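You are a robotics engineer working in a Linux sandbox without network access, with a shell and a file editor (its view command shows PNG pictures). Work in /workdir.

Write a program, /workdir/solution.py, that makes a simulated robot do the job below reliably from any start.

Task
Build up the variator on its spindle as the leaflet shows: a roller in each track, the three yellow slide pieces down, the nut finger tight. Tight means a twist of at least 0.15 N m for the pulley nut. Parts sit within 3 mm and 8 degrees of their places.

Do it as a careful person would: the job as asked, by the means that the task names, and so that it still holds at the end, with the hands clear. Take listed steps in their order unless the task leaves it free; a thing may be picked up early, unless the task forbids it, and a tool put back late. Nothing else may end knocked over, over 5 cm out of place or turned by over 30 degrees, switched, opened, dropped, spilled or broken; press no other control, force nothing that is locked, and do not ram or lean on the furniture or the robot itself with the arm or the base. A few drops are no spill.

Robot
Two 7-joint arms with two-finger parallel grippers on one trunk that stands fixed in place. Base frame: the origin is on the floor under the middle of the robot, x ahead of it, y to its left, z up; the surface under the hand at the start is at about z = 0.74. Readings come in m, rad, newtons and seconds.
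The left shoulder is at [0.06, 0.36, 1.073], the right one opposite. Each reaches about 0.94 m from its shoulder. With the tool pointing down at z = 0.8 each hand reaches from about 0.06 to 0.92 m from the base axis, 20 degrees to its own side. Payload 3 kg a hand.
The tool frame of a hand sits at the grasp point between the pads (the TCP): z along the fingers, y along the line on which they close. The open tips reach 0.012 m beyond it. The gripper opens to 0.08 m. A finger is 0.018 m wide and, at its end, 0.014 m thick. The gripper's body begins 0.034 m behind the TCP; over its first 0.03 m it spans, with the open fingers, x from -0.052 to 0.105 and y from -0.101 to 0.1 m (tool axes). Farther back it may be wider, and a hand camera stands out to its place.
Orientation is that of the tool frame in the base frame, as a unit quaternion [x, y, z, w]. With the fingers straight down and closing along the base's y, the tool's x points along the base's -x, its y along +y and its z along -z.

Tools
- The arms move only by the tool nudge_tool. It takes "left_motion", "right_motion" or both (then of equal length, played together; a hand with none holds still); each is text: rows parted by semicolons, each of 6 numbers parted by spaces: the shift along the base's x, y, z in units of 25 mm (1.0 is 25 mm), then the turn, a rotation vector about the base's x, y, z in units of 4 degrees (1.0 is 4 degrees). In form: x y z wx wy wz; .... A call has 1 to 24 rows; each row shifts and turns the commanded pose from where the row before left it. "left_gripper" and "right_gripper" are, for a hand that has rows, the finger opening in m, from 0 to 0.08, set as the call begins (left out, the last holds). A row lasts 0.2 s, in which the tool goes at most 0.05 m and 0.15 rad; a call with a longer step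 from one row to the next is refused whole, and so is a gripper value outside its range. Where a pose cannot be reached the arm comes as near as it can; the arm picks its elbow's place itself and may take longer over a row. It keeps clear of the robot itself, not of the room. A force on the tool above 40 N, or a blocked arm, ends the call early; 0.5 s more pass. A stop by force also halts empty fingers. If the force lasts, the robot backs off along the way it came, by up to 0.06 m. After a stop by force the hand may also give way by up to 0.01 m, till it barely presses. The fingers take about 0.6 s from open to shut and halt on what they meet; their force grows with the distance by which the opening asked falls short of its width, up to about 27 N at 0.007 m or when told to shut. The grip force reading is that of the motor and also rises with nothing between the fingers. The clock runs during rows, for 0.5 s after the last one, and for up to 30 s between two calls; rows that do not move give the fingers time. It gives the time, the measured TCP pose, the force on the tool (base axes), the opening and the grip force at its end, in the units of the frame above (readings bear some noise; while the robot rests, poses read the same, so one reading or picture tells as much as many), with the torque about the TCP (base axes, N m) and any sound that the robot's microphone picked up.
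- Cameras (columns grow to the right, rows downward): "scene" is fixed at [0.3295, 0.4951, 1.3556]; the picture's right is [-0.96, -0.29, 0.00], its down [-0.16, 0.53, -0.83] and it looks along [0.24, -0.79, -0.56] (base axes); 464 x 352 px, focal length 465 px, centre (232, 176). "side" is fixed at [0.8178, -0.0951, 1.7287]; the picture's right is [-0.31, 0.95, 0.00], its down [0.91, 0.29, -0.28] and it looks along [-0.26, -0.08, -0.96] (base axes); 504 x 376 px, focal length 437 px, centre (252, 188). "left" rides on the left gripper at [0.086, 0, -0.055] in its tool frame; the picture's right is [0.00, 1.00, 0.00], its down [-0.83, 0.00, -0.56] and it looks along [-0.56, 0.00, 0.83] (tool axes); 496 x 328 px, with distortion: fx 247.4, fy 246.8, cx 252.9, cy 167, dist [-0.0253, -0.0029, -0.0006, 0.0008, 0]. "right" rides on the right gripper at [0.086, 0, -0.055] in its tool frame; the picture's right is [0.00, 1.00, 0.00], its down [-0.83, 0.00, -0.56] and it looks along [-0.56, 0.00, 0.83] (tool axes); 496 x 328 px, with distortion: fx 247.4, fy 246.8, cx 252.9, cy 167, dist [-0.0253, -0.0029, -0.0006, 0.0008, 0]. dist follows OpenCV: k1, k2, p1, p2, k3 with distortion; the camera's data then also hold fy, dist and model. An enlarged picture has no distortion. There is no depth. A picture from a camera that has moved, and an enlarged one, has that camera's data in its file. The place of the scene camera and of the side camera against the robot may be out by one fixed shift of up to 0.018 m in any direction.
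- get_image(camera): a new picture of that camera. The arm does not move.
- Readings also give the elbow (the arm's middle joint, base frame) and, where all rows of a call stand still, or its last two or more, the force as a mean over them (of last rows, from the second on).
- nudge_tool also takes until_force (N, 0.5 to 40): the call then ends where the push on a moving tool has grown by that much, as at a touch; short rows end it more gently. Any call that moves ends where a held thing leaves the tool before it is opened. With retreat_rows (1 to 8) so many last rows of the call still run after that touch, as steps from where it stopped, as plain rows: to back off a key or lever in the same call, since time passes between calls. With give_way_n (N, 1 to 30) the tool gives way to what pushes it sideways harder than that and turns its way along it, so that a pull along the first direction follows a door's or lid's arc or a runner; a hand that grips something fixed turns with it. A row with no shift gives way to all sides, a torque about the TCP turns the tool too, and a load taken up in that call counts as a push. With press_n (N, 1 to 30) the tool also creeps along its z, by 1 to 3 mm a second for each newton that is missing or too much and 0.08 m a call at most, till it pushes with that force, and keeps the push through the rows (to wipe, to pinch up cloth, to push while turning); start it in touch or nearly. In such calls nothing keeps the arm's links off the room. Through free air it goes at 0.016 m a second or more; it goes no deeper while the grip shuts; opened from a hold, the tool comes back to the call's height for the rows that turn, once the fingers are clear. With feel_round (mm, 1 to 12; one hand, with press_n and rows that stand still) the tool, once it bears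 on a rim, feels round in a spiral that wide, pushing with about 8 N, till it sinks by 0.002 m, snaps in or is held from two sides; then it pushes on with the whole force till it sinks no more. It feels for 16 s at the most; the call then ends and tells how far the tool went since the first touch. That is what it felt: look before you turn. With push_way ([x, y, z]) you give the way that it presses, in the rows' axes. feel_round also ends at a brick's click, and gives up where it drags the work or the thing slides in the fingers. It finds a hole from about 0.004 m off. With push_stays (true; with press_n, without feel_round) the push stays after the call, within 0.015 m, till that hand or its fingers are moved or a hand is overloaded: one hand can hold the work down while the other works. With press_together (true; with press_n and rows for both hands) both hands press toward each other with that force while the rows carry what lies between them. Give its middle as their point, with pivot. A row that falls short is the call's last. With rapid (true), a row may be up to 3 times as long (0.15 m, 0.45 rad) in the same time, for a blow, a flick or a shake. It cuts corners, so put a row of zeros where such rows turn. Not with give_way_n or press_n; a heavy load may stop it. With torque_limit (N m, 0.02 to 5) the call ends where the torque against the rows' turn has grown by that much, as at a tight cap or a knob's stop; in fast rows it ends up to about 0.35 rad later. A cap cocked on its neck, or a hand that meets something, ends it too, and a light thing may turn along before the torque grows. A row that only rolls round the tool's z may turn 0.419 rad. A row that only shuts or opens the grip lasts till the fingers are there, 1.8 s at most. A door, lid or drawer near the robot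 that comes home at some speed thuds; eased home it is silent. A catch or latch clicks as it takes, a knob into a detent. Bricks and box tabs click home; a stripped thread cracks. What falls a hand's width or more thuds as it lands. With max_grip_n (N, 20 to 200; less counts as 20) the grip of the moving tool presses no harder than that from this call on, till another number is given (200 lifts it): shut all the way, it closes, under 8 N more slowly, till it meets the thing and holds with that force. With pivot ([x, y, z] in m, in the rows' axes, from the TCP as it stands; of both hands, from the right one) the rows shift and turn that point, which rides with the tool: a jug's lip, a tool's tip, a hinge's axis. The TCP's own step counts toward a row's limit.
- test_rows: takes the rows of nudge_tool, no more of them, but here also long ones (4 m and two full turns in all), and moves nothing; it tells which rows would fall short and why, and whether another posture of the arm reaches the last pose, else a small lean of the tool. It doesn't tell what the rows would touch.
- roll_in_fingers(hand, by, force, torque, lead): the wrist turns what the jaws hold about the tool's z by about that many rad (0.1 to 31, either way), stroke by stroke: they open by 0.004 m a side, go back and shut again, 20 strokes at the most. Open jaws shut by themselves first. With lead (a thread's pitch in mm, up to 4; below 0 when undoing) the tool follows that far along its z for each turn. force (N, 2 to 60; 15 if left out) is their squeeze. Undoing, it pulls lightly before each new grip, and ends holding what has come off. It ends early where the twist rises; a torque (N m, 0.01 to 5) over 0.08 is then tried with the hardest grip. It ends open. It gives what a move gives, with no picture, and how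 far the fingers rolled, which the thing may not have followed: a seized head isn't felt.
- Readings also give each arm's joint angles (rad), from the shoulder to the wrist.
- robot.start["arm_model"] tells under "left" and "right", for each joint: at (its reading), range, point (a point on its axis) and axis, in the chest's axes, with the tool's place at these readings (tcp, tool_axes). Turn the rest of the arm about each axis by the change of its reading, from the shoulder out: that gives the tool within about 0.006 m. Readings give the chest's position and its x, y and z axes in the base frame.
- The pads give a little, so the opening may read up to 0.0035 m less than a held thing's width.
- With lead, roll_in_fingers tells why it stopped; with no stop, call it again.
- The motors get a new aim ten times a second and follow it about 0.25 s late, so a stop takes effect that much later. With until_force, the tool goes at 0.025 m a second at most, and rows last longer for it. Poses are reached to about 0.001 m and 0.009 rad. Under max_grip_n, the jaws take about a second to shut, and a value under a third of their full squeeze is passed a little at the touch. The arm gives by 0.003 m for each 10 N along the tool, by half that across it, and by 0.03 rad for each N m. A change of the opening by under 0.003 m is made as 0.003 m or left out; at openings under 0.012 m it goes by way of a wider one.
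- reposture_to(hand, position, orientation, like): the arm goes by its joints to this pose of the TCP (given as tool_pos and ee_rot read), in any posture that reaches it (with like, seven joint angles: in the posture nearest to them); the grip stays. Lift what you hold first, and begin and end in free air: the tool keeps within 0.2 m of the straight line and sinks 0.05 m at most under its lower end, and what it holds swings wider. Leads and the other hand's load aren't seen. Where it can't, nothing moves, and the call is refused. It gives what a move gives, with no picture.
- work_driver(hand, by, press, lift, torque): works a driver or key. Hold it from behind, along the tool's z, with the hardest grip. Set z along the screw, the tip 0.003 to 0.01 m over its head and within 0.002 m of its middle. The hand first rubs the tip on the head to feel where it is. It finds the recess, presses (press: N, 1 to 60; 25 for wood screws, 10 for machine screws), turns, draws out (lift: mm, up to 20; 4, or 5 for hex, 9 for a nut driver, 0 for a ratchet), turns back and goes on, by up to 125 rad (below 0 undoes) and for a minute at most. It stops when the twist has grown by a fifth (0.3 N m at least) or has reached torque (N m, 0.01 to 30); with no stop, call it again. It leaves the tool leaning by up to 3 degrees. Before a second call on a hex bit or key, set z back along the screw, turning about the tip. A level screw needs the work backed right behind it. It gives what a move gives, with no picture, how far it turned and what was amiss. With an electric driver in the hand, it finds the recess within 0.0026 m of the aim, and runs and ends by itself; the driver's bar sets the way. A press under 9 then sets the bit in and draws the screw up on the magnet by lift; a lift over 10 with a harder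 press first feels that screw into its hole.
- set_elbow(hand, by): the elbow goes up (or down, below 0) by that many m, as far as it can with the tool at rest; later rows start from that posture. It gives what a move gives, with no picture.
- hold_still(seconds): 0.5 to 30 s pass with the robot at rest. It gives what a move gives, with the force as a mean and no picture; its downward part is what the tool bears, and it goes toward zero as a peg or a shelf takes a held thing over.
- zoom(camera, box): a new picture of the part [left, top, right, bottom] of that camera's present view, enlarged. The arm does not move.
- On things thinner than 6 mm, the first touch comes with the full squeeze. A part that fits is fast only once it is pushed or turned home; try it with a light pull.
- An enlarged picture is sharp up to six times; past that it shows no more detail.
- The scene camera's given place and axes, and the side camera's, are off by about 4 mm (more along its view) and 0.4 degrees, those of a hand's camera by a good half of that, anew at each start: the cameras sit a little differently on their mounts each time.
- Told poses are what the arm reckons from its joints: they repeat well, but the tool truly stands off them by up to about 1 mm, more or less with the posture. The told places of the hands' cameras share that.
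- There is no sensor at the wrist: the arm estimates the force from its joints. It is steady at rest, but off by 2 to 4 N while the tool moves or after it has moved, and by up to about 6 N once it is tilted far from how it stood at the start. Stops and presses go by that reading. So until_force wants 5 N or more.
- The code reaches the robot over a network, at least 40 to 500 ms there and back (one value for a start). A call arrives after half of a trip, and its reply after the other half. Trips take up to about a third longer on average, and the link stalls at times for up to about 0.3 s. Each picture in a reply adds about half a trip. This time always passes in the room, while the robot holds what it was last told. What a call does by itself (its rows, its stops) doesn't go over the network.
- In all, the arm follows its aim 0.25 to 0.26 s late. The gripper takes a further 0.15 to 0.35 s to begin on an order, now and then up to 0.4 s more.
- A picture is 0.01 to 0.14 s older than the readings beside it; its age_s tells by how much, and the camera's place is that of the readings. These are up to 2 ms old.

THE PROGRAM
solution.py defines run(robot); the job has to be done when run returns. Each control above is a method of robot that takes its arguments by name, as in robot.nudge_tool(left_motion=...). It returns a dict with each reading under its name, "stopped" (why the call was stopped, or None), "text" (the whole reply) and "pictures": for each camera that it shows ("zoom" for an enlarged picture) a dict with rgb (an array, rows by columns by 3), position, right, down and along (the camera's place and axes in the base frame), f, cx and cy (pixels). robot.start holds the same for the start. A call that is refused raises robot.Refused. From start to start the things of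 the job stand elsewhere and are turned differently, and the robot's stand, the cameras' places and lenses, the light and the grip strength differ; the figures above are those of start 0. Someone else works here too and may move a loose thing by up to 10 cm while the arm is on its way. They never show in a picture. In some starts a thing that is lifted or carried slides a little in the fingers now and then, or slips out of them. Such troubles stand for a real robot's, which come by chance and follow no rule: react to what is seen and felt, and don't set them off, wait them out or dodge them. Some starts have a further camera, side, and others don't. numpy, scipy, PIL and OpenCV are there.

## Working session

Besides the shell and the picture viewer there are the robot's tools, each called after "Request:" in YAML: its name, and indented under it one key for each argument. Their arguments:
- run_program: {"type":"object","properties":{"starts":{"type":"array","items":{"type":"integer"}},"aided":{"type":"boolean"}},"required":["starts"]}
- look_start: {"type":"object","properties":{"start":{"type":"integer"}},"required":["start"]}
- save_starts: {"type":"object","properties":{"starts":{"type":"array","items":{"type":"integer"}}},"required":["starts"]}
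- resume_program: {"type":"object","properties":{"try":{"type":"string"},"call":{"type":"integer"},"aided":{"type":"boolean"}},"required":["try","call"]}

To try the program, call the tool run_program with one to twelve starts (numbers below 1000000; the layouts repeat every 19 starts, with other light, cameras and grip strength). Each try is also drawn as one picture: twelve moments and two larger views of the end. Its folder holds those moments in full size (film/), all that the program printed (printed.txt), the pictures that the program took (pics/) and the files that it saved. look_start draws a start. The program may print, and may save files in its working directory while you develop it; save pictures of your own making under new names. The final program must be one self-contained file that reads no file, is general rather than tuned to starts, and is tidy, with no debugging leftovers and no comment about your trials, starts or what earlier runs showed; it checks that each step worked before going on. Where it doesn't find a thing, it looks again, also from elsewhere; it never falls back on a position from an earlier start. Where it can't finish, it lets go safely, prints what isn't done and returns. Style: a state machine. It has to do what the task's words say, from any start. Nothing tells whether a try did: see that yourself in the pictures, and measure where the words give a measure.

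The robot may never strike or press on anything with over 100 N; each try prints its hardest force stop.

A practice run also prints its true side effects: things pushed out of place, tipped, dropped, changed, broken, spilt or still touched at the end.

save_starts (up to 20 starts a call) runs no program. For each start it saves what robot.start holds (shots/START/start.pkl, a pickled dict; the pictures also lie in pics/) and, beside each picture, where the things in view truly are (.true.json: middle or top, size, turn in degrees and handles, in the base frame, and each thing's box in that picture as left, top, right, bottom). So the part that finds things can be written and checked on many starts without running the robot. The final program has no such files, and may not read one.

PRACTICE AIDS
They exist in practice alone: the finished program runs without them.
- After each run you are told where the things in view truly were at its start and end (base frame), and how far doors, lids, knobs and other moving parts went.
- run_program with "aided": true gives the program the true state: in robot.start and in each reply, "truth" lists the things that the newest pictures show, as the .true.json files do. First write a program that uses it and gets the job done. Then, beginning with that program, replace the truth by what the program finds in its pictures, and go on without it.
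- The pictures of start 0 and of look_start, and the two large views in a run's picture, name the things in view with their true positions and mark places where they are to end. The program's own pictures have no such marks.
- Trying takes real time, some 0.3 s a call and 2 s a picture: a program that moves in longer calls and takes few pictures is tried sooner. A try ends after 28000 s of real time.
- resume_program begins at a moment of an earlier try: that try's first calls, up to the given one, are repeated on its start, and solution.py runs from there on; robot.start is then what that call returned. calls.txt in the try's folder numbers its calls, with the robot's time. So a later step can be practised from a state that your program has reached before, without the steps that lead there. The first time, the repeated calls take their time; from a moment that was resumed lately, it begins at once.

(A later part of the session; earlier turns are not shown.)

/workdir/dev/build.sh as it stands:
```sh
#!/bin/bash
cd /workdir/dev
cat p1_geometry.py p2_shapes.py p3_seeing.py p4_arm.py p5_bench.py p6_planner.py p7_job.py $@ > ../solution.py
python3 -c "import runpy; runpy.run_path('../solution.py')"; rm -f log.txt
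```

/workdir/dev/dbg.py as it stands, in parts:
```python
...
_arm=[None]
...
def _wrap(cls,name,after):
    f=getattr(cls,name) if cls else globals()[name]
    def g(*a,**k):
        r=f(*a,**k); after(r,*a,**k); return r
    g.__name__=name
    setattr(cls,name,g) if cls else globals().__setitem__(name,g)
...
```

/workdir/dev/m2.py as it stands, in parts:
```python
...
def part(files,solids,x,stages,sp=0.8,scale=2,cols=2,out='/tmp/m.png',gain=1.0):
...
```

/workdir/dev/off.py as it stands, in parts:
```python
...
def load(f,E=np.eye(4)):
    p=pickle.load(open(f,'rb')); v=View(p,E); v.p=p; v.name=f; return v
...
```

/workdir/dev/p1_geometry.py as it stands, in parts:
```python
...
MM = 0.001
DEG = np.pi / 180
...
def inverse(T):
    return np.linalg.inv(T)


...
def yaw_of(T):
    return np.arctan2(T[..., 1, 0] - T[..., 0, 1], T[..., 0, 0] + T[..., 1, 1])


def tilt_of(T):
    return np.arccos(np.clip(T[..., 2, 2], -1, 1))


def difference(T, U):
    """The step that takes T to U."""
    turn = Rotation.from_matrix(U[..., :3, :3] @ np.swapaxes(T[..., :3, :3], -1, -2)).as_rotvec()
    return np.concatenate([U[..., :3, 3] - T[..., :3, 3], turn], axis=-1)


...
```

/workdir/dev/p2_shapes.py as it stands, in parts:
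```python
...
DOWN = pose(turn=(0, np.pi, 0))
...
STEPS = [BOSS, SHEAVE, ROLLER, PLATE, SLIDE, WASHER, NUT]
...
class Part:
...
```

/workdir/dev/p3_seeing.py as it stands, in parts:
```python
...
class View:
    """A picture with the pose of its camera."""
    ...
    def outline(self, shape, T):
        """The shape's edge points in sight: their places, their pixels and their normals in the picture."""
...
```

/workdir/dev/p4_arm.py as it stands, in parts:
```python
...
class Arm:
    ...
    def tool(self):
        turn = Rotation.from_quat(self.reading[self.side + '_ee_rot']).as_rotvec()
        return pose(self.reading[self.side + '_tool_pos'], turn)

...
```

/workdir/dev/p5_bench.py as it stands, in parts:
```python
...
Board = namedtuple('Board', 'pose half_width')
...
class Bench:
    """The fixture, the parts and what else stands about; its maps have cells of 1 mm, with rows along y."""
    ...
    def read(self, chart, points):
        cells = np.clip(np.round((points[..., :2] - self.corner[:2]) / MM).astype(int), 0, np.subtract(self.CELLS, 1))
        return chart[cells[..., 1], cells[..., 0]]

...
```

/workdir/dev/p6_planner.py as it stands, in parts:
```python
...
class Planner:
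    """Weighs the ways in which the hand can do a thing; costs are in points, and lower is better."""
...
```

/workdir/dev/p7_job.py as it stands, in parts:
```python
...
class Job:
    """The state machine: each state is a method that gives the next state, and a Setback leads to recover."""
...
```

```bash
cd /workdir; cat dev/p7_job.py dev/dbg.py
```

```text
# ---------------------------------------------------------------- the job

TABLE = 0.74
OVERVIEWS = [((0.52, -0.24, 1.04), 10), ((0.45, -0.10, 1.08), 10), ((0.45, -0.38, 1.08), 10), ((0.58, -0.24, 1.10), 0)]
CALIBRATION_VIEWS = [(0.05, 0.21, 0), (-0.05, 0.21, 0), (0, 0.13, -60), (0, 0.13, 0), (0, 0.13, 60), (0, 0.13, 120),
                     (0, 0.13, 180), (0, 0.21, 150), (0, 0.21, 60)]
SURVEY_VIEWS = [((-0.08, -0.04, 0.29), 0, 15), ((0, -0.04, 0.29), 0, 0), ((0.03, 0, 0.27), 180, 15),
                ((0.05, 0.15, 0.27), 0, 10), ((0.05, -0.17, 0.27), 0, 10), ((-0.06, 0.15, 0.29), 60, 10)]
ROLLER_TIPS = 60.8 * MM
THREAD_PITCH = 1.25
TWIST = 0.3
MOST_SETBACKS = 40
MOST_GRASPS = 60


class Job:
    """The state machine: each state is a method that gives the next state, and a Setback leads to recover."""

    def __init__(self, robot):
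        self.arm, self.other_arm = Arm(robot, 'right'), Arm(robot, 'left')
        self.bench = self.planner = self.mat_tint = None
        self.grasp = self.part = self.held = self.seat = None
        self.calibrated = self.tight = False
        self.cleared, self.inspected, self.spots_taken = set(), set(), []
        self.setbacks = self.grasps = self.looks = self.vain_surveys = 0

    def run(self):
        state = self.make_way
        while state:
            try:
                state = state()
            except Setback as setback:
                print(f'{state.__name__}: {setback}')
                self.setbacks += 1
                state = self.recover if self.setbacks < MOST_SETBACKS else self.give_up

    # ------------------------------------------------ moving and looking

    def travel(self, target):
        """Takes the hand, and what it holds, clear of everything to a pose."""
        arm, bench = self.arm, self.bench
        load = carry(self.held, self.part.kind.skin) if arm.held_gap else NOTHING
        posts = bench.obstacles(self.part if arm.held_gap else None)
        step = difference(arm.aim, target)
        if np.linalg.norm(step[:3]) < 15 * MM and np.linalg.norm(step[3:]) < 6 * DEG:
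            return arm.move(target) if step.any() else None
        routes = [self.planner.route(arm.aim, target, posts, load)]
        if not routes[0]:
            above = pointing_down(bench.fixture[:3, 3] + (0, 0, 0.24), 30 * DEG)
            routes = [self.planner.route(arm.aim, above, posts, load), self.planner.route(above, target, posts, load)]
        if not all(routes):
            raise Setback('there is no clear way for the hand')
        for first, second, angles in routes:
            if first[2, 3] > arm.aim[2, 3] + 1 * MM:
                arm.move(first)
            arm.swing(second, angles)
        if arm.aim[2, 3] > target[2, 3] + 1 * MM and arm.creep(target):
            raise Setback('the hand touched something on its way down')
        return None

    def picture(self, shape, T, margin, target=None):
        """An enlarged picture of a shape, which knows what may stand in front of it; target is the part that it is."""
        view = self.arm.look_at(carry(T, shape.corners), margin)
        in_hand = self.part if self.arm.held_gap else None
        view.screens += [(FIXTURE, self.bench.fixture)]
        view.screens += [(part.kind.shape, view.tool @ self.held if part is in_hand else part.pose)
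                         for part in self.bench.parts if part is not target and (part.seated or part is in_hand)]
        return view

    def observe(self, part, margin, unlike=None):
        self.travel(self.planner.viewpoint(part, unlike))
        return self.picture(part.kind.shape, part.pose, margin, part)

    def identify(self, eye, place, kinds):
        """Enlarges a patch of the survey and adds the part that it shows, if that is one not yet known."""
        bench, found = self.bench, []
        size = max(kind.shape.radius for kind in kinds)
        view = self.arm.look_at(place + ring(size, 0, 8), 18 * MM)
        view.screens += [(FIXTURE, bench.fixture)] + [(part.kind.shape, part.pose) for part in bench.parts if part.seated]
        for level in bench.levels(eye, place):
            for kind in kinds:
                point = view.on_level(view.project(place), level + np.ptp(kind.shape.corners[:, 2]) * 0.65)[0]
                fit, on_table = recognise(view, kind, point, level, bench.table, 10 * MM + size / 5)
                if looks_like(view, kind, fit, self.mat_tint):
                    found.append((fit.score, Part(kind, fit.pose, on_table=on_table)))
        if found:
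            part = max(found, key=lambda entry: entry[0])[1]
            twin = any(other.kind is part.kind and np.linalg.norm(other.middle - part.middle) < 12 * MM for other in bench.parts)
            if bench.missing(part.kind) and not twin:
                bench.parts.append(part)

    def see_in_hand(self):
        """Measures how the part sits in the fingers."""
        kind = self.part.kind
        view = self.picture(kind.shape, self.arm.tool @ self.held, 7 * MM, self.part)
        tilts = [0] if kind.spin is Y else [0, 8, -8, 18, -18, 30, -30]
        guesses = [view.tool @ pose(TIP / 2 * Z, tilt * DEG * Y) @ pose(-TIP / 2 * Z) @ self.held for tilt in tilts]
        fit = best_fit(view, kind.shape, guesses, 8 * MM, (4, 0.5, 4, 1, 10, 3), view.tool[:3, :3], kind.spin)
        if fit.score < SURE:
            return False
        self.held = inverse(view.tool) @ fit.pose
        return True

    def see_sheave(self):
        """Measures the sheave anew, as it turns freely on the boss."""
        sheave = self.bench.seated(SHEAVE)[0]
        shape = RIBS if self.bench.seated(PLATE) else SHEAVE.shape
        view = self.picture(SHEAVE.shape, sheave.pose, 3 * MM, sheave)
        for turns in ([0, 3, -3], range(-57, 60, 6)):
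            guesses = [sheave.pose @ pose(turn=turn * DEG * UP) for turn in turns]
            fit = best_fit(view, shape, guesses, 1.5 * MM, (1, 1, 0.01, 0.01, 0.01, 3), tries=2)
            if fit.score > SURE + 0.05 and self.bench.off_spindle(fit.pose[:3, 3]) < 2.5 * MM:
                sheave.pose = fit.pose
                return

    def sits_right(self, part, view):
        """Measures a part at its seat, and marks it as seated, as loose or as gone."""
        kind, bench = part.kind, self.bench
        seats = bench.seats(kind)
        seat = seats[np.argmin(np.linalg.norm(seats[:, :3, 3] - part.pose[:3, 3], axis=1))]
        start = upright(*seat[:3, 3], yaw_of(seat if kind.seat[0] else part.pose))
        turns = np.arange(0, kind.period, 10) if kind.period and not kind.seat[0] else [0]
        guesses = [raised(start, height * MM) @ pose(turn=turn * DEG * UP)
                   for height in np.arange(0, kind.entry + 1, 4 + kind.entry / 6) for turn in turns]
        fit = best_fit(view, kind.shape, guesses, 3 * MM, (3, 3, 3, 3, 3, 5), spin=kind.spin)
        if not looks_like(view, kind, fit, self.mat_tint):
            bench.parts.remove(part)
            part.seated = False
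            return False
        middle = carry(fit.pose, kind.shape.middle)
        ray = unit(middle - view.eye)
        miss = middle - carry(start, kind.shape.middle)
        along = np.clip(-miss[:2] @ ray[:2] / (ray[:2] @ ray[:2]), -3 * MM, 3 * MM)
        turn = wrapped(yaw_of(fit.pose) - yaw_of(seat), kind.period * DEG) if kind in (ROLLER, PLATE, SLIDE) else 0
        part.pose, part.on_table = pose(along * ray) @ fit.pose, False
        part.seated = np.linalg.norm(miss + along * ray) < 2.2 * MM and max(kind.askew(fit.pose), abs(turn)) < 7 * DEG
        if part.seated:
            part.pose = upright(*seat[:3, 3], yaw_of(fit.pose))
        return part.seated

    def let_go(self, width):
        self.arm.open_to(self.arm.gap + width)
        self.arm.move(raised(self.arm.aim, HOVER))

    # ------------------------------------------------ getting to know the bench

    def make_way(self):
        self.other_arm.move(pointing_down((0.30, 0.28, 1.06)), 30 * MM)
        return self.find_spindle

    def find_spindle(self):
        arm = self.arm
        for position, pitch in OVERVIEWS:
            overview = pointing_down(position, 0, pitch * DEG)
            arm.swing(overview, arm.chain.solve(overview[None])[0][0])
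            view = arm.look()
            places = view.on_level(np.mgrid[0.1:0.91:0.08, 0.08:0.7:0.1].reshape(2, -1).T * (view.width, view.height), TABLE)
            rough = sorted((slide_over(view, FIXTURE, upright(*place), 45 * MM) for place in places), key=lambda fit: -fit.score)
            for guess in rough[:5]:
                close = arm.look_at(carry(guess.pose, FIXTURE.corners), 20 * MM)
                guesses = [guess.pose @ pose(turn=turn * DEG * UP) for turn in range(-40, 50, 10)]
                fit = best_fit(close, FIXTURE, guesses, 12 * MM, (10, 10, 3, 0.1, 0.1, 5))
                if fit.score > 0.45:
                    around = view.project(carry(fit.pose, np.concatenate([ring(r * MM, 0) for r in range(80, 180, 10)])))
                    self.mat_tint = np.median(view.sample(view.tint(), around[view.inside(around)][None])[0], axis=0)
                    self.bench = Bench(upright(*fit.pose[:3, 3], yaw_of(fit.pose)))
                    self.planner = Planner(arm, self.bench)
                    return self.calibrate
        print('the spindle is nowhere to be seen')
        return self.give_up

    def calibrate(self):
        arm, fixture, views = self.arm, self.bench.fixture, []
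        arm.open_to(30 * MM)
        for aside, height, yaw in CALIBRATION_VIEWS:
            self.travel(pointing_down(fixture[:3, 3] + (0, aside, height), yaw * DEG))
            views.append(arm.look_at(carry(fixture, FIXTURE.corners)))
            arm.learn_mount(views[-1])
        self.travel(pointing_down(fixture[:3, 3] + SURVEY_VIEWS[0][0]))
        fingers = arm.look_at(np.concatenate([carry(place, PAD.corners) for place in arm.finger_poses(arm.tool)]))
        fingers.screens = []
        mount_error, fit = calibrate(views, [(fingers, arm.finger_poses(fingers.tool))], fixture, arm.mount_error)
        if fit.score < SURE:
            raise Setback('the pictures of the fixture do not agree')
        arm.mount_error, self.calibrated = mount_error, True
        self.bench = Bench(fit.pose)
        self.planner = Planner(arm, self.bench)
        return self.survey

    def survey(self):
        """Finds all loose parts anew, from more and more sides while one is missing."""
        bench, sights = self.bench, []
        for offset, yaw, pitch in SURVEY_VIEWS:
            if len(sights) >= 2 and not any(bench.missing(kind) for kind in STEPS):
                break
            self.travel(pointing_down(bench.fixture[:3, 3] + offset, yaw * DEG, pitch * DEG))
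            views = self.arm.look_over()
            sights.append((bench.chart(views, self.mat_tint), views[0].eye))
            if len(sights) == 1:
                bench.parts = [part for part in bench.parts if part.seated]
            if len(sights) <= 2:
                bench.outline_table([chart for chart, _ in sights])
            tried = []
            while len(tried) < 30:
                patch = next(((place, kinds) for place, kinds in bench.patches(*sights[-1]) if any(map(bench.missing, kinds))
                              and all(np.linalg.norm(place - other) > 4 * MM for other in tried)), None)
                if not patch:
                    break
                tried.append(patch[0])
                self.identify(views[0].eye, *patch)
        bench.note_litter(sights)
        self.spots_taken = []
        self.vain_surveys = 0 if bench.loose(bench.due()) else self.vain_surveys + 1
        return self.choose

    # ------------------------------------------------ one part

    def choose(self):
        """Decides which part to take next, and how."""
        bench, planner, kind = self.bench, self.planner, self.bench.due()
        if kind in (PLATE, None) and kind not in self.inspected:
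            return self.inspect
        if kind is None:
            return self.finish
        parts = bench.loose(kind)
        if not parts and self.vain_surveys < 2:
            return self.survey
        self.grasp, self.looks = None, 0
        if kind is SHEAVE:
            self.grasp = self.in_the_way()
        self.grasp = self.grasp or planner.best_grasp(parts)
        if not self.grasp:
            near = [other for other in bench.loose() for part in parts if other is not part
                    and np.linalg.norm(other.middle - part.middle) < other.kind.shape.radius + 60 * MM]
            self.grasp = planner.best_grasp(near, fetch=True)
        if not self.grasp or self.grasps >= MOST_GRASPS:
            print(f'the {kind.name} ' + ('cannot be taken' if parts else 'is nowhere to be seen'))
            return self.give_up
        self.part = self.grasp.part
        return self.approach

    def in_the_way(self):
        """A grasp for a part that the variator would shut in, and that can still be moved; or None."""
        for part in self.bench.loose():
            if part.kind is not SHEAVE and self.bench.off_spindle(part.middle) < 0.17 and part not in self.cleared:
                later = self.planner.best_grasp([part], at_its_turn=True)
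                if not later or later.cost > DETOUR + EASY:
                    now = self.planner.best_grasp([part], fetch=True)
                    if now and (not later or now.cost < later.cost - 5):
                        return now
                self.cleared.add(part)
        return None

    def approach(self):
        """Hovers over the part, measures it from there and plans the grasp anew."""
        arm, bench, part, kind = self.arm, self.bench, self.part, self.part.kind
        self.travel(raised(self.grasp.tool, HOVER))
        view = self.observe(part, 12 * MM)
        level = bench.table if part.on_table else carry(part.pose, kind.shape.corners)[:, 2].min()
        fit, on_table = recognise(view, kind, part.middle, level, bench.table, 12 * MM, [part.pose])
        if not looks_like(view, kind, fit, self.mat_tint):
            bench.parts.remove(part)
            raise Setback(f'the {kind.name} is not where it was')
        moved = np.linalg.norm(carry(fit.pose, kind.shape.middle) - part.middle)
        part.pose, part.on_table = fit.pose, on_table
        if not on_table:
            part.pose = refine([view, self.observe(part, 8 * MM, view.eye)], kind.shape, fit.pose, FREE, spin=kind.spin).pose
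        before = self.grasp
        self.grasp = self.planner.best_grasp([part], fetch=kind is not bench.due())
        self.looks += 1
        if not self.grasp:
            return self.choose
        elsewhere = moved > 6 * MM or np.linalg.norm(difference(before.tool, self.grasp.tool)[3:]) > 40 * DEG
        return self.approach if elsewhere and on_table and self.looks < 3 else self.take

    def take(self):
        arm, bench, part, kind, grasp = self.arm, self.bench, self.part, self.part.kind, self.grasp
        self.grasps += 1
        part.missed.append(grasp.tool)
        self.travel(raised(grasp.tool, HOVER))
        arm.open_to(grasp.width + SPARE)
        arm.settle(raised(grasp.tool, HOVER), (0, 0, 0), 0.5 * MM)
        on_the_mat = carry(grasp.tool, both_fingers(TIP_SKIN, grasp.width))[:, 2].min() < bench.table + 1.2 * MM
        arm.creep(raised(arm.aim, -HOVER - 2.5 * MM * on_the_mat))
        if arm.tool[2, 3] > grasp.tool[2, 3] + 1.5 * MM:
            raise Setback(f'the hand met something above the {kind.name}')
        self.held = planned = inverse(arm.tool) @ grasp.pose
        if not self.see_in_hand() or np.linalg.norm(difference(planned, self.held)[:2] / (3 * MM, 4 * MM)) > 1:
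            raise Setback(f'the {kind.name} is not between the fingers')
        arm.open_to(0)
        if not -3.5 * MM < arm.gap - grasp.width < 1.2 * MM:
            gap = arm.gap
            arm.open_to(grasp.width + SPARE)
            raise Setback(f'the fingers shut to {gap / MM:.1f} mm on the {kind.name}')
        self.held, arm.held_gap, self.seat = planned, arm.gap, None
        self.held[1, 3] -= carry(planned, np.multiply(kind.grips[0].centre, MM))[1] * grasp.direct
        part.missed.pop()
        if kind is NUT and grasp.direct and bench.off_spindle(part.middle) < 3 * MM:
            return self.tighten
        arm.move(raised(arm.aim, 30 * MM), 5 * MM)
        return self.fit if grasp.direct else self.set_aside

    def set_aside(self):
        """Sets the held part down where it can be taken better."""
        arm, part, kind = self.arm, self.part, self.part.kind
        self.see_in_hand()
        tool = self.planner.putting_down(part, self.held, arm.gap, self.spots_taken)
        if tool is None:
            print(f'there is no place to set the {kind.name} down')
            return self.give_up
        self.spots_taken.append(carry(tool @ self.held, kind.shape.middle))
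        self.travel(raised(tool, 30 * MM))
        arm.creep(raised(tool, -3 * MM))
        if arm.tool[2, 3] > tool[2, 3] + 5 * MM:
            raise Setback(f'the {kind.name} met something above the table')
        part.pose, part.on_table = kind.at_rest(arm.tool @ self.held, self.bench.table), True
        self.cleared.add(part)
        self.let_go(SPARE)
        print(f'set the {kind.name} aside')
        return self.choose

    def nearest_seat(self):
        """The free seat to which the hand can take the held part with the least turn, or None."""
        seats = self.bench.free_seats(self.part.kind)
        angles, fine = self.planner.workable(seats @ inverse(self.held))
        turn = np.abs(angles[:, 6] - (self.arm.angles[6] if self.part.kind.seat[0] else 0))
        return seats[np.argmin(np.where(fine, turn, np.inf))] if fine.any() else None

    def fit(self):
        """Carries the part over its seat, measures both, and lowers it till it bears."""
        arm, bench, part, kind = self.arm, self.bench, self.part, self.part.kind
        self.seat = self.nearest_seat()
        if self.seat is None:
            return self.set_aside
        taken = self.held
        self.travel(raised(self.seat @ inverse(taken), (kind.entry + 22) * MM))
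        for _ in range(3):
            if not self.see_in_hand():
                raise Setback(f'the {kind.name} does not show in the fingers')
            shift = difference(taken, self.held)
            if np.linalg.norm(shift[:3]) > (2 if kind is ROLLER else 3.5) * MM or np.linalg.norm(shift[3:5]) > 6 * DEG:
                raise Setback(f'the {kind.name} sits {np.linalg.norm(shift[:3]) / MM:.1f} mm and '
                              f'{np.linalg.norm(shift[3:]) / DEG:.0f} degrees off in the fingers')
            if kind.seat[0]:
                self.see_sheave()
                seats = bench.free_seats(kind)
                self.seat = seats[np.argmin(np.linalg.norm(seats[:, :3, 3] - self.seat[:3, 3], axis=1))]
            elif kind is not PLATE:
                self.seat = upright(*self.seat[:3, 3], yaw_of(arm.tool @ self.held))
            tool = self.seat @ inverse(self.held)
            arm.move(raised(tool, arm.aim[2, 3] - tool[2, 3]))
            over = raised(tool, (kind.entry + 3) * MM)
            if not arm.creep(over):
                arm.settle(over, self.held[:3, 3])
                lowest = max(tool[2, 3], bench.table + ROLLER_TIPS + TIP) if kind is ROLLER else tool[2, 3] - 3 * MM
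                arm.creep(raised(arm.aim, lowest - over[2, 3]))
            height = arm.tool[2, 3] - tool[2, 3]
            if height < kind.drop * MM:
                part.pose = self.seat
                if kind is NUT:
                    return self.tighten
                self.let_go(4 * MM if kind is ROLLER else 8 * MM)
                return self.check
            print(f'the {kind.name} stopped {height / MM:.1f} mm above its seat')
            arm.move(raised(arm.aim, (kind.entry + 22) * MM - height), 5 * MM)
        raise Setback(f'the {kind.name} does not go down')

    def check(self):
        part = self.part
        self.seat = None
        if not self.sits_right(part, self.observe(part, 6 * MM + part.kind.entry * MM / 4)):
            raise Setback(f'the {part.kind.name} does not sit right')
        print(f'fitted the {part.kind.name}')
        return self.choose

    def tighten(self):
        """Screws the nut down stroke by stroke, till two tries in a row end at the twist asked for."""
        arm, nut, firm = self.arm, self.part, 0
        arm.held_gap, self.seat = None, None
        for _ in range(8):
            stop = arm.call('roll_in_fingers', hand='right', by=25, force=15, torque=TWIST, lead=THREAD_PITCH)
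            if not self.sits_right(nut, self.picture(NUT.shape, nut.pose, 10 * MM, nut)) and nut not in self.bench.parts:
                break
            firm = firm + 1 if stop and 'torque asked for' in stop else 0
            if firm == 2 and nut.seated:
                self.tight = True
                arm.move(raised(arm.aim, HOVER))
                print('tightened the nut')
                return self.choose
            if firm == 2:
                arm.call('roll_in_fingers', hand='right', by=-4, force=30, lead=-THREAD_PITCH)
                firm = 0
        nut.seated = False
        arm.open_to(NUT.grips[0].width * MM + SPARE)
        raise Setback('the nut does not screw down')

    def inspect(self):
        """Looks at the rollers once more before the plate covers them, and at all that shows at the end."""
        bench, due = self.bench, self.bench.due()
        for part in [part for kind in ((ROLLER,) if due else (PLATE, SLIDE, WASHER, NUT)) for part in bench.seated(kind)]:
            view = self.observe(part, 6 * MM)
            if part is bench.seated(part.kind)[0] and part.kind.seat[0]:
                self.see_sheave()
            if not self.sits_right(part, view):
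                raise Setback(f'the {part.kind.name} no longer sits right')
        self.inspected.add(due)
        return self.choose

    # ------------------------------------------------ setbacks and the end

    def recover(self):
        arm = self.arm
        if not self.calibrated:
            return self.find_spindle
        if arm.aim[2, 3] < self.bench.table + 0.15:
            arm.play(arm.line(raised(arm.aim, 30 * MM), 5 * MM))
        if arm.held_gap:
            return self.set_aside
        if self.seat is not None:
            self.part.pose, self.seat = self.seat, None
            if self.sits_right(self.part, self.observe(self.part, 20 * MM)):
                return self.choose
        on_variator = self.part in self.bench.loose() and self.bench.off_spindle(self.part.middle) < 55 * MM
        return self.choose if on_variator and len(self.part.missed) < 2 else self.survey

    def give_up(self):
        arm = self.arm
        try:
            if arm.held_gap:
                arm.creep(raised(arm.aim, self.bench.table - arm.aim[2, 3]))
                self.let_go(SPARE)
        except Setback as setback:
            print(f'give_up: {setback}')
        return self.finish

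    def finish(self):
        bench = self.bench
        try:
            if bench:
                self.travel(pointing_down(bench.fixture[:3, 3] + (-0.02, 0, 0.2)))
                self.picture(SHEAVE.shape, bench.seats(SHEAVE)[0], 20 * MM)
        except Setback as setback:
            print(f'finish: {setback}')
        undone = [kind.name for kind in STEPS if not bench or len(bench.seated(kind)) < kind.count]
        print('not fitted: ' + ', '.join(undone) if undone else 'the variator is built up and the nut is tight')


def run(robot):
    Job(robot).run()


# ---- debugging wrapper
import time as _time
np.set_printoptions(precision=1,suppress=True,linewidth=200)
_log=open('log.txt','w')
_arm=[None]
def LOG(*a):
    t=_arm[0].reading['time'] if _arm[0] else 0
    _log.write(f'{t:6.0f} {_time.process_time():4.0f} '+' '.join(str(round(float(x),2)) if isinstance(x,(float,np.floating)) else str(x) for x in a)+'\n'); _log.flush()
_print=print
def print(*a): LOG('>>',*a); _print(*[str(x)[:110] for x in a]) if not str(a[0]).startswith('fitted') else None
def six(T,U=np.eye(4)):
    d=difference(U,T); return np.r_[d[:3]/MM,d[3:]/DEG]
def _wrap(cls,name,after):
    f=getattr(cls,name) if cls else globals()[name]
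    def g(*a,**k):
        r=f(*a,**k); after(r,*a,**k); return r
    g.__name__=name
    setattr(cls,name,g) if cls else globals().__setitem__(name,g)
def _g(g): return None if not g else (g.part.kind.name,round(float(g.cost)),'direct' if g.direct else 'fetch',(g.tool[:3,3]*1000).round().tolist(),'yaw',round(yaw_of(g.tool@DOWN)/DEG),'lean',round(tilt_of(g.tool@DOWN)/DEG))
_wrap(Job,'__init__',lambda r,s,*a:_arm.__setitem__(0,s.arm))
_wrap(Job,'calibrate',lambda r,s:LOG('calibrated',six(s.arm.mount_error),six(s.bench.fixture),s.mat_tint*100))
_wrap(Job,'survey',lambda r,s:LOG('survey',[k.name for k in STEPS if s.bench.missing(k)],[(p.kind.name[:5],*(p.middle*1000).round().astype(int).tolist(),round(yaw_of(p.pose)/DEG),round(p.kind.askew(p.pose)/DEG)) for p in s.bench.loose()]))
_wrap(Job,'choose',lambda r,s:LOG('choose',r.__name__,_g(s.grasp) if r.__name__=='approach' else ''))
_wrap(Job,'approach',lambda r,s:LOG('approach',r.__name__,six(s.part.pose),s.part.on_table,_g(s.grasp)))
_wrap(Job,'take',lambda r,s:LOG('taken',s.arm.gap*1000))
_wrap(None,'looks_like',lambda r,v,k,f,t:LOG('  looks',k.name,f.score,r))
_wrap(Arm,'creep',lambda r,s,T:LOG('  creep',r,six(s.tool,T),np.array(s.reading['right_force'])) if r else None)
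_sih=Job.see_in_hand
_bf=best_fit
_last=[0]
def best_fit(*a,**k):
    r=_bf(*a,**k); _last[0]=r.score; return r
def _see(s):
    h=s.held.copy(); r=_sih(s); LOG('  in hand',r,_last[0],six(s.held,h)); return r
Job.see_in_hand=_see
_wrap(Job,'see_sheave',lambda r,s:LOG('  sheave',_last[0],six(s.bench.seated(SHEAVE)[0].pose,s.bench.fixture)[[0,1,5]]))
_sr=Job.sits_right
def _sits(s,part,view):
    global best_fit
    keep=best_fit; got=[]
    def bf(*a,**k):
        r=keep(*a,**k); got.append(r); return r
    best_fit=bf
    r=_sr(s,part,view); best_fit=keep
    LOG('  sits',part.kind.name,r,six(got[0].pose,part.pose),round((part.pose[2,3]-s.bench.table)*1000-part.kind.seat[1],1)); return r
Job.sits_right=_sits
_wrap(Job,'let_go',lambda r,s,w:LOG('  let go at',six(raised(s.arm.tool,-HOVER)@s.held,s.part.pose)))
def _call(r,s,control,*a,**k):
    if control=='roll_in_fingers': LOG('  roll',r,s.reading.get('fingers rolled'),six(s.tool)[:3],s.gap*1000)
    elif r and 'as much as was asked' not in r: LOG('  STOP',control,r,six(s.tool),s.reading.get('stops so far'))
    for key in s.reading:
        if 'sound' in key or 'heard' in key: LOG('  SOUND',key,s.reading[key])
_wrap(Arm,'call',_call)
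```

```bash
cd /workdir/dev && ./build.sh dbg.py
```

```text
(no output)
```

Request:
run_program:
  starts: [0]

```text
start 0: the program ran to its end; ended at 615 s after 414 calls; force stops 0; side effects: none; picture: runs/019_start0/film.png
truly, at the start (base frame, m): pulley boss middle [0.536, -0.164, 0.755], turned -128.0 degrees; sliding sheave middle [0.694, -0.342, 0.76], turned -125.0 degrees; roller weight middle [0.762, -0.122, 0.749], turned -148.0 degrees; roller weight middle [0.757, -0.016, 0.749], turned -145.0 degrees; roller weight middle [0.832, 0.016, 0.749], turned 113.0 degrees; roller weight middle [0.509, -0.063, 0.749], turned -89.0 degrees; roller weight middle [0.488, 0.022, 0.749], turned 47.0 degrees; roller weight middle [0.712, -0.143, 0.749], turned -82.0 degrees; ramp plate middle [0.512, -0.415, 0.753], turned 12.0 degrees; slide piece middle [0.561, -0.083, 0.748], turned 138.0 degrees; slide piece middle [0.447, -0.186, 0.748], turned -133.0 degrees; slide piece middle [0.54, 0.039, 0.748], turned 37.0 degrees; pulley washer middle [0.771, -0.163, 0.747], turned -85.0 degrees; pulley nut middle [0.549, -0.223, 0.747], turned -29.0 degrees; steel plate middle [0.49, 0.117, 0.751], turned -90.0 degrees; release bearing middle [0.49, 0.227, 0.745], turned -90.0 degrees
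truly, at the end (base frame, m): pulley boss middle [0.633, -0.185, 0.785], turned -177.0 degrees; sliding sheave middle [0.633, -0.185, 0.79], turned -90.0 degrees; roller weight middle [0.658, -0.199, 0.79], turned 150.0 degrees; roller weight middle [0.608, -0.199, 0.79], turned -150.0 degrees; roller weight middle [0.832, 0.016, 0.749], turned 113.0 degrees; roller weight middle [0.633, -0.213, 0.79], turned -90.0 degrees; roller weight middle [0.657, -0.171, 0.79], turned 30.0 degrees; roller weight middle [0.633, -0.156, 0.79], turned -90.0 degrees; ramp plate middle [0.512, -0.415, 0.753], turned 12.0 degrees; slide piece middle [0.561, -0.083, 0.748], turned 138.0 degrees; slide piece middle [0.447, -0.186, 0.748], turned -133.0 degrees; slide piece middle [0.54, 0.039, 0.748], turned 37.0 degrees; pulley washer middle [0.771, -0.163, 0.747], turned -85.0 degrees; pulley nut middle [0.549, -0.223, 0.747], turned -29.0 degrees; leaflet middle [0.904, -0.232, 0.873], turned -90.0 degrees; steel plate middle [0.615, 0.117, 0.751], turned -90.0 degrees
take: the boss is not between the fingers
check: the roller does not sit right
fit: the hand ended 5 mm from its aim
set the roller aside
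check: the roller does not sit right
fit: the hand ended 6 mm from its aim
set the roller aside
check: the roller does not sit right
set the roller aside
fit: the hand ended 6 mm from its aim
set the roller aside
fit: the hand ended 5 mm from its aim
set the roller aside
fit: the hand ended 5 mm from its aim
set the roller aside
check: the roller does not sit right
the roller cannot be taken
not fitted: roller, ramp plate, slide piece, washer, nut
```

```bash
cd /workdir; cat runs/019_start0/log.txt | cut -c1-260; ls runs/019_start0 runs/019_start0/pics | head -30
```

```text
    34    4 calibrated [-1.8  2.   0.7  0.   0.1  0.1] [ 632.6 -184.6  739.6    0.     0.    -0.1] [13.3 20.9]
    37    6   looks sliding sheave 0.15 False
    37    8   looks ramp plate 0.49 True
    37   10   looks sliding sheave 0.61 True
    37   12   looks ramp plate 0.36 True
    37   13   looks roller 0.75 True
    37   13   looks roller 0.64 True
    37   14   looks roller 0.63 True
    37   14   looks slide piece 0.66 True
    37   15   looks nut 0.25 False
    37   16   looks slide piece 0.43 True
    37   16   looks nut 0.73 True
    37   17   looks slide piece 0.67 True
    37   18   looks nut 0.32 True
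    37   19   looks slide piece 0.7 True
    37   19   looks nut 0.26 False
    37   20   looks boss 0.25 False
    37   20   looks washer 0.26 False
    37   20   looks boss 0.21 False
    37   21   looks washer 0.31 True
    37   21   looks boss 0.6 True
    37   21   looks washer 0.48 True
    62   22   looks roller 0.69 True
    62   23   looks roller 0.61 True
    62   23   looks roller 0.63 True
    62   23 survey [] [('ramp ', 512, -415, 752, 42, 7), ('slidi', 694, -342, 760, 24, 0), ('rolle', 712, -143, 749, 98, 0), ('rolle', 488, 25, 749, 47, 0), ('rolle', 509, -61, 749, 91, 0), ('slide', 540, 42, 747, 37, 0), ('nut', 549, -222, 746, 1, 0), ('slide
    62   23 choose approach ('boss', 1, 'direct', [536.0, -163.0, 772.0], 'yaw', -28, 'lean', 0)
    68   24   looks boss 0.7 True
    72   24 approach take [ 536.  -164.5  741.    -0.    -0.1    0. ] False ('boss', 1, 'direct', [536.0, -165.0, 773.0], 'yaw', 37, 'lean', 0)
    81   24   in hand False 0.12 [0. 0. 0. 0. 0. 0.]
    81   24 >> take: the boss is not between the fingers
    86   27   looks sliding sheave 0.16 False
    86   29   looks ramp plate 0.49 True
    86   31   looks sliding sheave 0.6 True
    86   33   looks ramp plate 0.35 True
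    86   34   looks roller 0.74 True
    86   34   looks roller 0.65 True
    86   34   looks roller 0.64 True
    86   35   looks slide piece 0.67 True
    86   36   looks nut 0.22 False
    86   36   looks slide piece 0.46 True
    86   37   looks nut 0.71 True
    86   38   looks slide piece 0.69 True
    86   38   looks nut 0.26 False
    86   39   looks slide piece 0.68 True
    86   39   looks nut 0.25 False
    86   40   looks boss 0.26 False
    86   40   looks washer 0.25 False
    86   41   looks boss 0.2 False
    86   41   looks washer 0.33 True
    86   42   looks boss 0.6 True
    86   42   looks washer 0.4 False
   111   43   looks roller 0.68 True
   111   43   looks roller 0.62 True
   111   44   looks roller 0.62 True
   111   44 survey [] [('ramp ', 511, -415, 752, 42, 7), ('slidi', 694, -342, 760, 24, 0), ('rolle', 712, -143, 749, 98, 0), ('rolle', 488, 25, 749, 47, 0), ('rolle', 509, -61, 749, 91, 0), ('slide', 540, 42, 747, 37, 0), ('nut', 549, -223, 746, 1, 0), ('slide
   111   44 choose approach ('boss', 1, 'direct', [525.0, -101.0, 772.0], 'yaw', -23, 'lean', 0)
   117   44   looks boss 0.67 True
   121   45 approach take [ 524.9 -102.4  741.5    0.1    0.1    0. ] False ('boss', 0, 'direct', [525.0, -102.0, 774.0], 'yaw', 63, 'lean', 0)
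   127   45   in hand True 0.71 [-0.6 -0.3  0.7  0.1 -0.2  0. ]
   132   45 taken 21.1
   135   45   in hand True 0.71 [-0.6  0.1  0.7 -0.  -0.2  0. ]
   147   45   creep True [ 0.6  0.1  2.6 -0.1  0.1 -0.2] [-0.6 -0.1  1.3]
   150   45   let go at [ 0.3  0.3  0.2 -0.1  0.3 -0.1]
   150   45   looks boss 0.74 True
   150   45   sits boss True [ 0.2  0.1  0.9  0.2 -0.2 -0. ] -0.0
   150   45 >> fitted the boss
   150   46 choose approach ('sliding sheave', 1, 'direct', [694.0, -342.0, 776.0], 'yaw', -6, 'lean', 0)
   153   48   looks sliding sheave 0.6 True
   153   48 approach take [ 694.  -341.8  739.6    0.    -0.    24.4] True ('sliding sheave', 0, 'direct', [694.0, -342.0, 776.0], 'yaw', -6, 'lean', 0)
   161   49   in hand True 0.6 [-0.3 -0.3 -0.2 -0.   0.1  0.1]
   166   49 taken 31.6
   170   50   in hand True 0.6 [-0.3  0.1 -0.2  0.   0.1  0.1]
   182   50   let go at [-0.6 -0.6 -3.2  0.   0.3 -0. ]
   182   55   looks sliding sheave 0.61 True
   182   55   sits sliding sheave True [ 0.4 -0.3 -0.1  0.1  0.1 -0. ] -0.0
   182   55 >> fitted the sliding sheave
   182   55 choose approach ('roller', 1, 'direct', [486.0, 23.0, 764.0], 'yaw', 47, 'lean', 0)
   190   56   looks roller 0.74 True
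   193   56 approach take [487.7  22.2 751.    0.1   0.   47.4] False ('roller', 3, 'direct', [486.0, 20.0, 767.0], 'yaw', 47, 'lean', 0)
   202   56   in hand True 0.81 [-0.2 -0.1  0.3  0.1  0.  -0. ]
   206   56 taken 13.0
   210   56   in hand True 0.77 [-0.3  0.   0.4  0.  -0.  -0.1]
   210   57   sheave 0.56 [ 0.6 -0.4 59.8]
   220   57   let go at [-0.9 -0.3  6.9 -0.1  0.  -0.3]
   222   57   looks roller 0.69 True
   222   57   sits roller False [ 0.2  0.4 -1.6  0.   0.   0. ] 3.8
   222   57 >> check: the roller does not sit right
   224   58 choose approach ('roller', 1, 'direct', [764.0, -120.0, 764.0], 'yaw', 32, 'lean', 0)
   226   58   looks roller 0.75 True
   230   58 approach take [ 761.3 -121.8  751.1    0.1   -0.    32.2] False ('roller', 3, 'direct', [759.0, -123.0, 767.0], 'yaw', 32, 'lean', 0)
   238   58   in hand True 0.83 [0.1 0.  0.2 0.1 0.  0.2]
   242   58 taken 13.0
   246   59   in hand True 0.74 [-0.1  0.1  0.3 -0.1 -0.  -0.1]
   246   60   sheave 0.58 [ 0.4 -0.2 59.8]
   252   60 >> fit: the hand ended 5 mm from its aim
   254   60   in hand True 0.72 [-0.1 -0.   0.2  0.1  0.   0.1]
   262   60   creep True [ 0.5 -0.1  4.7  0.   0.1  0.5] [-0.5  1.3  1.2]
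   264   60   let go at [-0.6 -0.2  0.9  0.  -0.  -0.5]
   264   60 >> set the roller aside
   264   60 choose approach ('roller', 0, 'direct', [701.0, -324.0, 764.0], 'yaw', -15, 'lean', 0)
   266   61   looks roller 0.78 True
   269   61 approach take [ 702.8 -324.7  751.     0.2    0.2  -15.1] False ('roller', 3, 'direct', [701.0, -324.0, 767.0], 'yaw', -15, 'lean', 0)
   277   61   in hand True 0.84 [ 0.3  0.   0.8  0.2 -0.  -0.1]
   281   61 taken 13.0
   285   61   in hand True 0.82 [-0.1  0.   1.2  0.3 -0.  -0. ]
   285   62   sheave 0.57 [ 0.2 -0.4 59.7]
   298   62   let go at [-0.2 -0.   6.4  0.2 -0.2  0.3]
   299   62   looks roller 0.68 True
   299   62   sits roller False [ 0.1 -0.1 -0.5  0.   0.   0. ] 2.7
   299   62 >> check: the roller does not sit right
   302   63 choose approach ('roller', 2, 'direct', [760.0, -13.0, 764.0], 'yaw', 35, 'lean', 0)
   305   63   looks roller 0.74 True
   308   63 approach take [756.6 -15.4 750.9   0.    0.   34.7] False ('roller', 3, 'direct', [755.0, -17.0, 767.0], 'yaw', 35, 'lean', 0)
   318   63   in hand True 0.82 [-0.1 -0.3 -0.2  0.1  0.   0.2]
   322   63 taken 13.0
   326   64   in hand True 0.73 [-0.3  0.   0.3  0.2  0.   0.4]
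   326   65   sheave 0.58 [ 0.2 -0.2 59.9]
   334   65 >> fit: the hand ended 6 mm from its aim
   336   65   in hand True 0.73 [-0.1 -0.  -0.   0.   0.   0.1]
   346   65   let go at [-0.7 -1.  -2.7 -0.1  0.   0. ]
   346   65 >> set the roller aside
   346   65 choose approach ('roller', 0, 'direct', [552.0, -16.0, 764.0], 'yaw', 60, 'lean', 0)
   348   66   looks roller 0.77 True
   351   66 approach take [552.7 -14.4 750.9   0.    0.1  60.2] False ('roller', 3, 'direct', [554.0, -12.0, 767.0], 'yaw', 60, 'lean', 0)
   360   66   in hand True 0.83 [-0.3 -0.2  0.6  0.1  0.   0. ]
   364   66 taken 13.0
   368   66   in hand True 0.77 [-0.4  0.   0.6  0.  -0.  -0.2]
   368   67   sheave 0.58 [ 0.6 -0.2 59.9]
   378   67   let go at [ 0.1  0.3  7.1 -0.1 -0.2 -0.2]
   378   67   looks roller 0.81 True
   378   67   sits roller True [-0.9 -0.1  2.5 -0.1 -0.   0. ] 0.0
   378   67 >> fitted the roller
   378   68 choose approach ('roller', 2, 'direct', [509.0, -59.0, 764.0], 'yaw', 91, 'lean', 0)
   381   68   looks roller 0.74 True
   385   68 approach take [508.9 -62.6 750.4  -0.    0.   90.4] False ('roller', 3, 'direct', [509.0, -60.0, 766.0], 'yaw', 90, 'lean', 0)
   395   68   in hand True 0.85 [ 0.2 -0.2 -0.1  0.1 -0.  -0.2]
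   399   68 taken 13.0
   405   69   in hand True 0.83 [-0.1  0.1 -0.  -0.4  0.  -0. ]
   405   70   sheave 0.58 [ 0.3 -0.2 59.9]
   416   70   let go at [-0.6  0.4  7.3  0.2  0.1 -0. ]
   416   70   looks roller 0.76 True
   416   70   sits roller False [ 0. -0.  0.  0.  0.  0.] 2.3
   416   70 >> check: the roller does not sit right
   419   71 choose approach ('roller', 55, 'fetch', [712.0, -143.0, 759.0], 'yaw', -172, 'lean', 10)
   423   71   looks roller 0.71 True
   426   72 approach take [ 711.6 -143.3  750.9   -0.3    0.5   98.5] False ('roller', 53, 'fetch', [712.0, -143.0, 761.0], 'yaw', -172, 'lean', 10)
   434   72   in hand True 0.73 [0.4 0.2 0.5 0.  0.  0.2]
   438   72 taken 16.7
   438   72   in hand True 0.75 [ 0.5 -0.2  0.5 -0.   0.2 -0.3]
   446   72   creep True [ 0.8  0.1  4.9  0.  -0.1 -0.4] [-0.8 -0.2  1.4]
   449   72   let go at [-0.9  0.1  1.6 -0.  -0.1  0. ]
   449   72 >> set the roller aside
   449   73 choose approach ('roller', 3, 'direct', [673.0, -337.0, 764.0], 'yaw', 75, 'lean', 0)
   452   73   looks roller 0.77 True
   456   73 approach take [ 672.7 -334.1  750.3    0.2    0.1   74.6] False ('roller', 3, 'direct', [673.0, -332.0, 766.0], 'yaw', 75, 'lean', 0)
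   466   73   in hand True 0.83 [ 0.4  0.2 -0.1  0.2  0.  -0.1]
   470   73 taken 13.0
   474   74   in hand True 0.83 [ 0.2 -0.   0.1  0.1  0.  -0. ]
   474   74   sheave 0.59 [-0.  -0.3 59.9]
   481   74 >> fit: the hand ended 6 mm from its aim
   483   75   in hand True 0.83 [ 0.  -0.  -0.   0.1  0.   0.1]
   490   75   creep True [ 0.5 -0.1  4.8 -0.   0.  -0.1] [ 0.5  1.1 -1.1]
   493   75   let go at [-0.4  0.4  1.8  0.1 -0.2 -0. ]
   493   75 >> set the roller aside
   493   75 choose approach ('roller', 0, 'direct', [672.0, -367.0, 764.0], 'yaw', 75, 'lean', 0)
   494   75   looks roller 0.76 True
   498   76 approach take [ 672.8 -364.9  750.5    0.3    0.2   74.9] False ('roller', 3, 'direct', [674.0, -363.0, 766.0], 'yaw', 75, 'lean', 0)
   506   76   in hand True 0.84 [-0.  -0.2 -0.   0.4 -0.   0.1]
   510   76 taken 13.0
   513   76   in hand True 0.83 [-0.3  0.  -0.1  0.4 -0.   0.2]
   513   77   sheave 0.59 [ 0.1 -0.2 59.9]
   519   77 >> fit: the hand ended 5 mm from its aim
   521   77   in hand True 0.82 [-0.  -0.   0.   0.1 -0.  -0. ]
   528   77   creep True [ 0.5  0.   6.   0.   0.2 -0.1] [ 1.1  0.7 -0.1]
   531   77   let go at [-0.7 -0.1  2.5 -0.  -0.1  0. ]
   531   77 >> set the roller aside
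   531   77 choose approach ('roller', 0, 'direct', [672.0, -397.0, 764.0], 'yaw', 75, 'lean', 0)
   532   78   looks roller 0.76 True
   536   78 approach take [ 672.2 -396.6  751.     0.1    0.1   75.4] False ('roller', 3, 'direct', [673.0, -394.0, 767.0], 'yaw', 75, 'lean', 0)
   544   78   in hand True 0.84 [-0.2 -0.2  0.3  0.2 -0.   0.2]
   548   78 taken 13.0
   551   78   in hand True 0.81 [-0.4 -0.1  0.5  0.9  0.   0.3]
   551   79   sheave 0.6 [ 0.3 -0.2 59.9]
   557   79 >> fit: the hand ended 5 mm from its aim
   559   80   in hand True 0.81 [ 0.   0.  -0.  -0.1 -0.  -0. ]
   566   80   creep True [ 0.6  0.1  4.9 -0.2 -0.1 -0.3] [0.  0.2 0.4]
   569   80   let go at [-0.7 -0.3  1.9 -0.3 -1.1  0. ]
   569   80 >> set the roller aside
   569   80 choose approach ('roller', 0, 'direct', [703.0, -397.0, 764.0], 'yaw', 75, 'lean', 0)
   570   80   looks roller 0.76 True
   574   81 approach take [ 704.2 -390.1  751.1   -0.    -0.    74.7] False ('roller', 3, 'direct', [704.0, -392.0, 767.0], 'yaw', 75, 'lean', 0)
   582   81   in hand True 0.83 [-0.1  0.   0.4  0.1 -0.   0. ]
   586   81 taken 13.0
   592   81   in hand True 0.82 [-0.3 -0.1  1.6  1.1  0.   0.1]
   592   82   sheave 0.6 [-0.  -0.3 60. ]
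   606   82   let go at [-0.   0.1  5.8 -0.  -0.3 -0.1]
   607   82   looks roller 0.77 True
   607   82   sits roller False [-0.   0.7 -2.9  0.   0.   0. ] 5.3
   607   82 >> check: the roller does not sit right
   610   84 >> the roller cannot be taken
   610   84 choose give_up 
   615   84 >> not fitted: roller, ramp plate, slide piece, washer, nut
runs/019_start0:
calls.txt
film
film.png
log.txt
pics
printed.txt
solution.py

runs/019_start0/pics:
000_left.json
000_left.png
000_right.json
000_right.png
000_scene.json
000_scene.png
000_side.json
000_side.png
003_right.json
003_right.png
004_zoom.json
004_zoom.png
008_zoom.json
008_zoom.png
011_zoom.json
011_zoom.png
013_zoom.json
013_zoom.png
016_zoom.json
016_zoom.png
```

View /workdir/runs/019_start0/film.png

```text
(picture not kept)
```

```bash
cd /workdir; df -h . | tail -1; du -sh runs/019_start0; grep -n "" runs/019_start0/calls.txt | awk -F' ' '1' | sed -n 175,200p | cut -c1-330
```

```text
/dev/vda        252G  1.9G   80G   3% /
35M	runs/019_start0
175:175 249.9 s nudge_tool
176:176 250.8 s nudge_tool
177:177 251.7 s nudge_tool
178:178 253.8 s nudge_tool
179:179 254.1 s zoom
180:180 255.6 s nudge_tool
181:181 257.2 s reposture_to
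182:182 260.1 s nudge_tool
183:183 261.5 s nudge_tool
184:184 262.7 s nudge_tool
185:185 264.4 s nudge_tool
186:186 265.7 s nudge_tool
187:187 266.0 s zoom
188:188 269.2 s reposture_to
189:189 269.4 s zoom
190:190 272.4 s reposture_to
191:191 273.3 s nudge_tool
192:192 277.2 s nudge_tool
193:193 277.5 s zoom
194:194 279.1 s nudge_tool
195:195 281.2 s nudge_tool
196:196 282.9 s reposture_to
197:197 285.2 s nudge_tool
198:198 285.5 s zoom
199:199 285.9 s zoom
200:200 288.0 s nudge_tool
```

```bash
cd /workdir/dev && cat >> dbg.py <<'EOF'
import pickle as _pk
_trace=open('trace.txt','w'); _n=[0]
def _call2(r,s,control,*a,**k):
    _n[0]+=1
    _trace.write(f"{s.reading['time']:6.1f} {s.side[0]} {control[:5]} tool {six(s.tool)[:3]} yaw {yaw_of(s.tool@DOWN)/DEG:.0f} aim-tool {six(s.aim,s.tool)} F {np.array(s.reading[s.side+'_force'])} gap {s.gap*1000:.1f} q {np.round(s.angles,2).tolist()} {sorted(k.keys()-{'hand','position','orientation','like','right_motion'})} {r or ''}\n"); _trace.flush()
_wrap(Arm,'call',_call2)
def _viewdump(v): return dict(rgb=v.rgb,T=v.T,told=v.told,focal=v.focal,centre=v.centre,dist=v.dist,tool=v.tool,screens=[(next((n for n,o in globals().items() if o is sh or getattr(o,'shape',None) is sh),None),T) for sh,T in v.screens])
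_fits=open('fits.pkl','wb')
def _looks(r,v,k,f,t):
    _pk.dump((_arm[0].reading['time'],k.name,f.pose,f.score,r,_viewdump(v)),_fits); _fits.flush()
_wrap(None,'looks_like',_looks)
def _state(s):
    b=s.bench
    return dict(fixture=b.fixture,parts=[(p.kind.name,p.pose,p.seated,p.on_table,p.missed) for p in b.parts],boards=[tuple(x) for x in b.boards],wall=b.wall,top=b.top,litter=b.litter.astype(np.float16),free=b.free.astype(np.float16),
        mount=s.arm.mount,mount_error=s.arm.mount_error,mat_tint=s.mat_tint,reading={k:v for k,v in s.arm.reading.items() if k!='pictures'},start=s.arm.robot.start)
def _dump(name): return lambda r,s:_pk.dump(_state(s),open(name,'wb')) if s.bench else None
_wrap(Job,'survey',_dump('survey.pkl'))
_wrap(Job,'give_up',_dump('end.pkl'))
EOF
sed -i 's/rm -f log.txt/rm -f log.txt trace.txt fits.pkl/' build.sh; ./build.sh dbg.py
cat > dv.py <<'EOF'
"""offline helpers"""
import sys,pickle,glob,os,types,numpy as np,cv2,json
src=''.join(open(f).read() for f in sorted(glob.glob('/workdir/dev/p[1-7]_*.py')))
S=types.ModuleType('S'); sys.modules['S']=S
exec(compile(src,'S','exec'),S.__dict__)
globals().update({k:v for k,v in S.__dict__.items() if not k.startswith('__')})
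np.set_printoptions(precision=1,suppress=True,linewidth=200)
KIND={k.name:k for k in STEPS}
def six(T,U=np.eye(4)):
    d=difference(U,T); return np.r_[d[:3]/MM,d[3:]/DEG]
def mkview(d):
    T=d['told']
    v=View(dict(rgb=d['rgb'],position=T[:3,3],right=T[:3,0],down=T[:3,1],along=T[:3,2],f=d['focal'][0],fy=d['focal'][1],cx=d['centre'][0]+.5,cy=d['centre'][1]+.5,dist=d['dist']),inverse(T)@d['T'])
    v.tool=d['tool']
    v.screens=[(getattr(getattr(S,n),'shape',getattr(S,n)),T) for n,T in d['screens'] if n]
    return v
def fits(run):
    f=open(f'/workdir/runs/{run}/fits.pkl','rb')
    while True:
        try: yield pickle.load(f)
        except EOFError: return
def draw(v,items,scale=2):
    im=cv2.resize(v.rgb[...,::-1].copy(),None,fx=scale,fy=scale,interpolation=cv2.INTER_CUBIC)
    for (shape,T),c in zip(items,[(0,0,255),(255,255,0),(255,0,255),(0,255,255)]*9):
        for p in v.outline(shape,T)[1]: cv2.circle(im,tuple(int(round((x+.5)*scale-.5)) for x in p),1,c,-1)
    return im
def sheet(ims,cols,path='/tmp/m.png'):
    while len(ims)%cols: ims.append(ims[0]*0)
    cv2.imwrite(path,np.vstack([np.hstack(ims[i:i+cols]) for i in range(0,len(ims),cols)]))
def job(run,name='survey.pkl'):
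    d=pickle.load(open(f'/workdir/runs/{run}/{name}','rb'))
    robot=types.SimpleNamespace(start=d['start'])
    j=Job(robot); j.arm.reading=d['reading']; j.arm.aim=j.arm.tool; j.arm.mount=d['mount']; j.arm.mount_error=d['mount_error']; j.mat_tint=d['mat_tint']
    b=j.bench=Bench(d['fixture']); b.parts=[Part(KIND[n],*r) for n,*r in d['parts']]; b.boards=[Board(*x) for x in d['boards']]
    b.wall,b.top,b.litter,b.free=d['wall'],d['top'],d['litter'].astype(float),d['free'].astype(float)
    j.planner=Planner(j.arm,b); return j
def g_(g): return None if not g else (g.part.kind.name,round(float(g.cost)),'direct' if g.direct else 'fetch',(g.tool[:3,3]*1000).round().tolist(),'yaw',round(yaw_of(g.tool@DOWN)/DEG),'lean',round(tilt_of(g.tool@DOWN)/DEG))
EOF
python3 -c "import dv"
```

```text
(no output)
```

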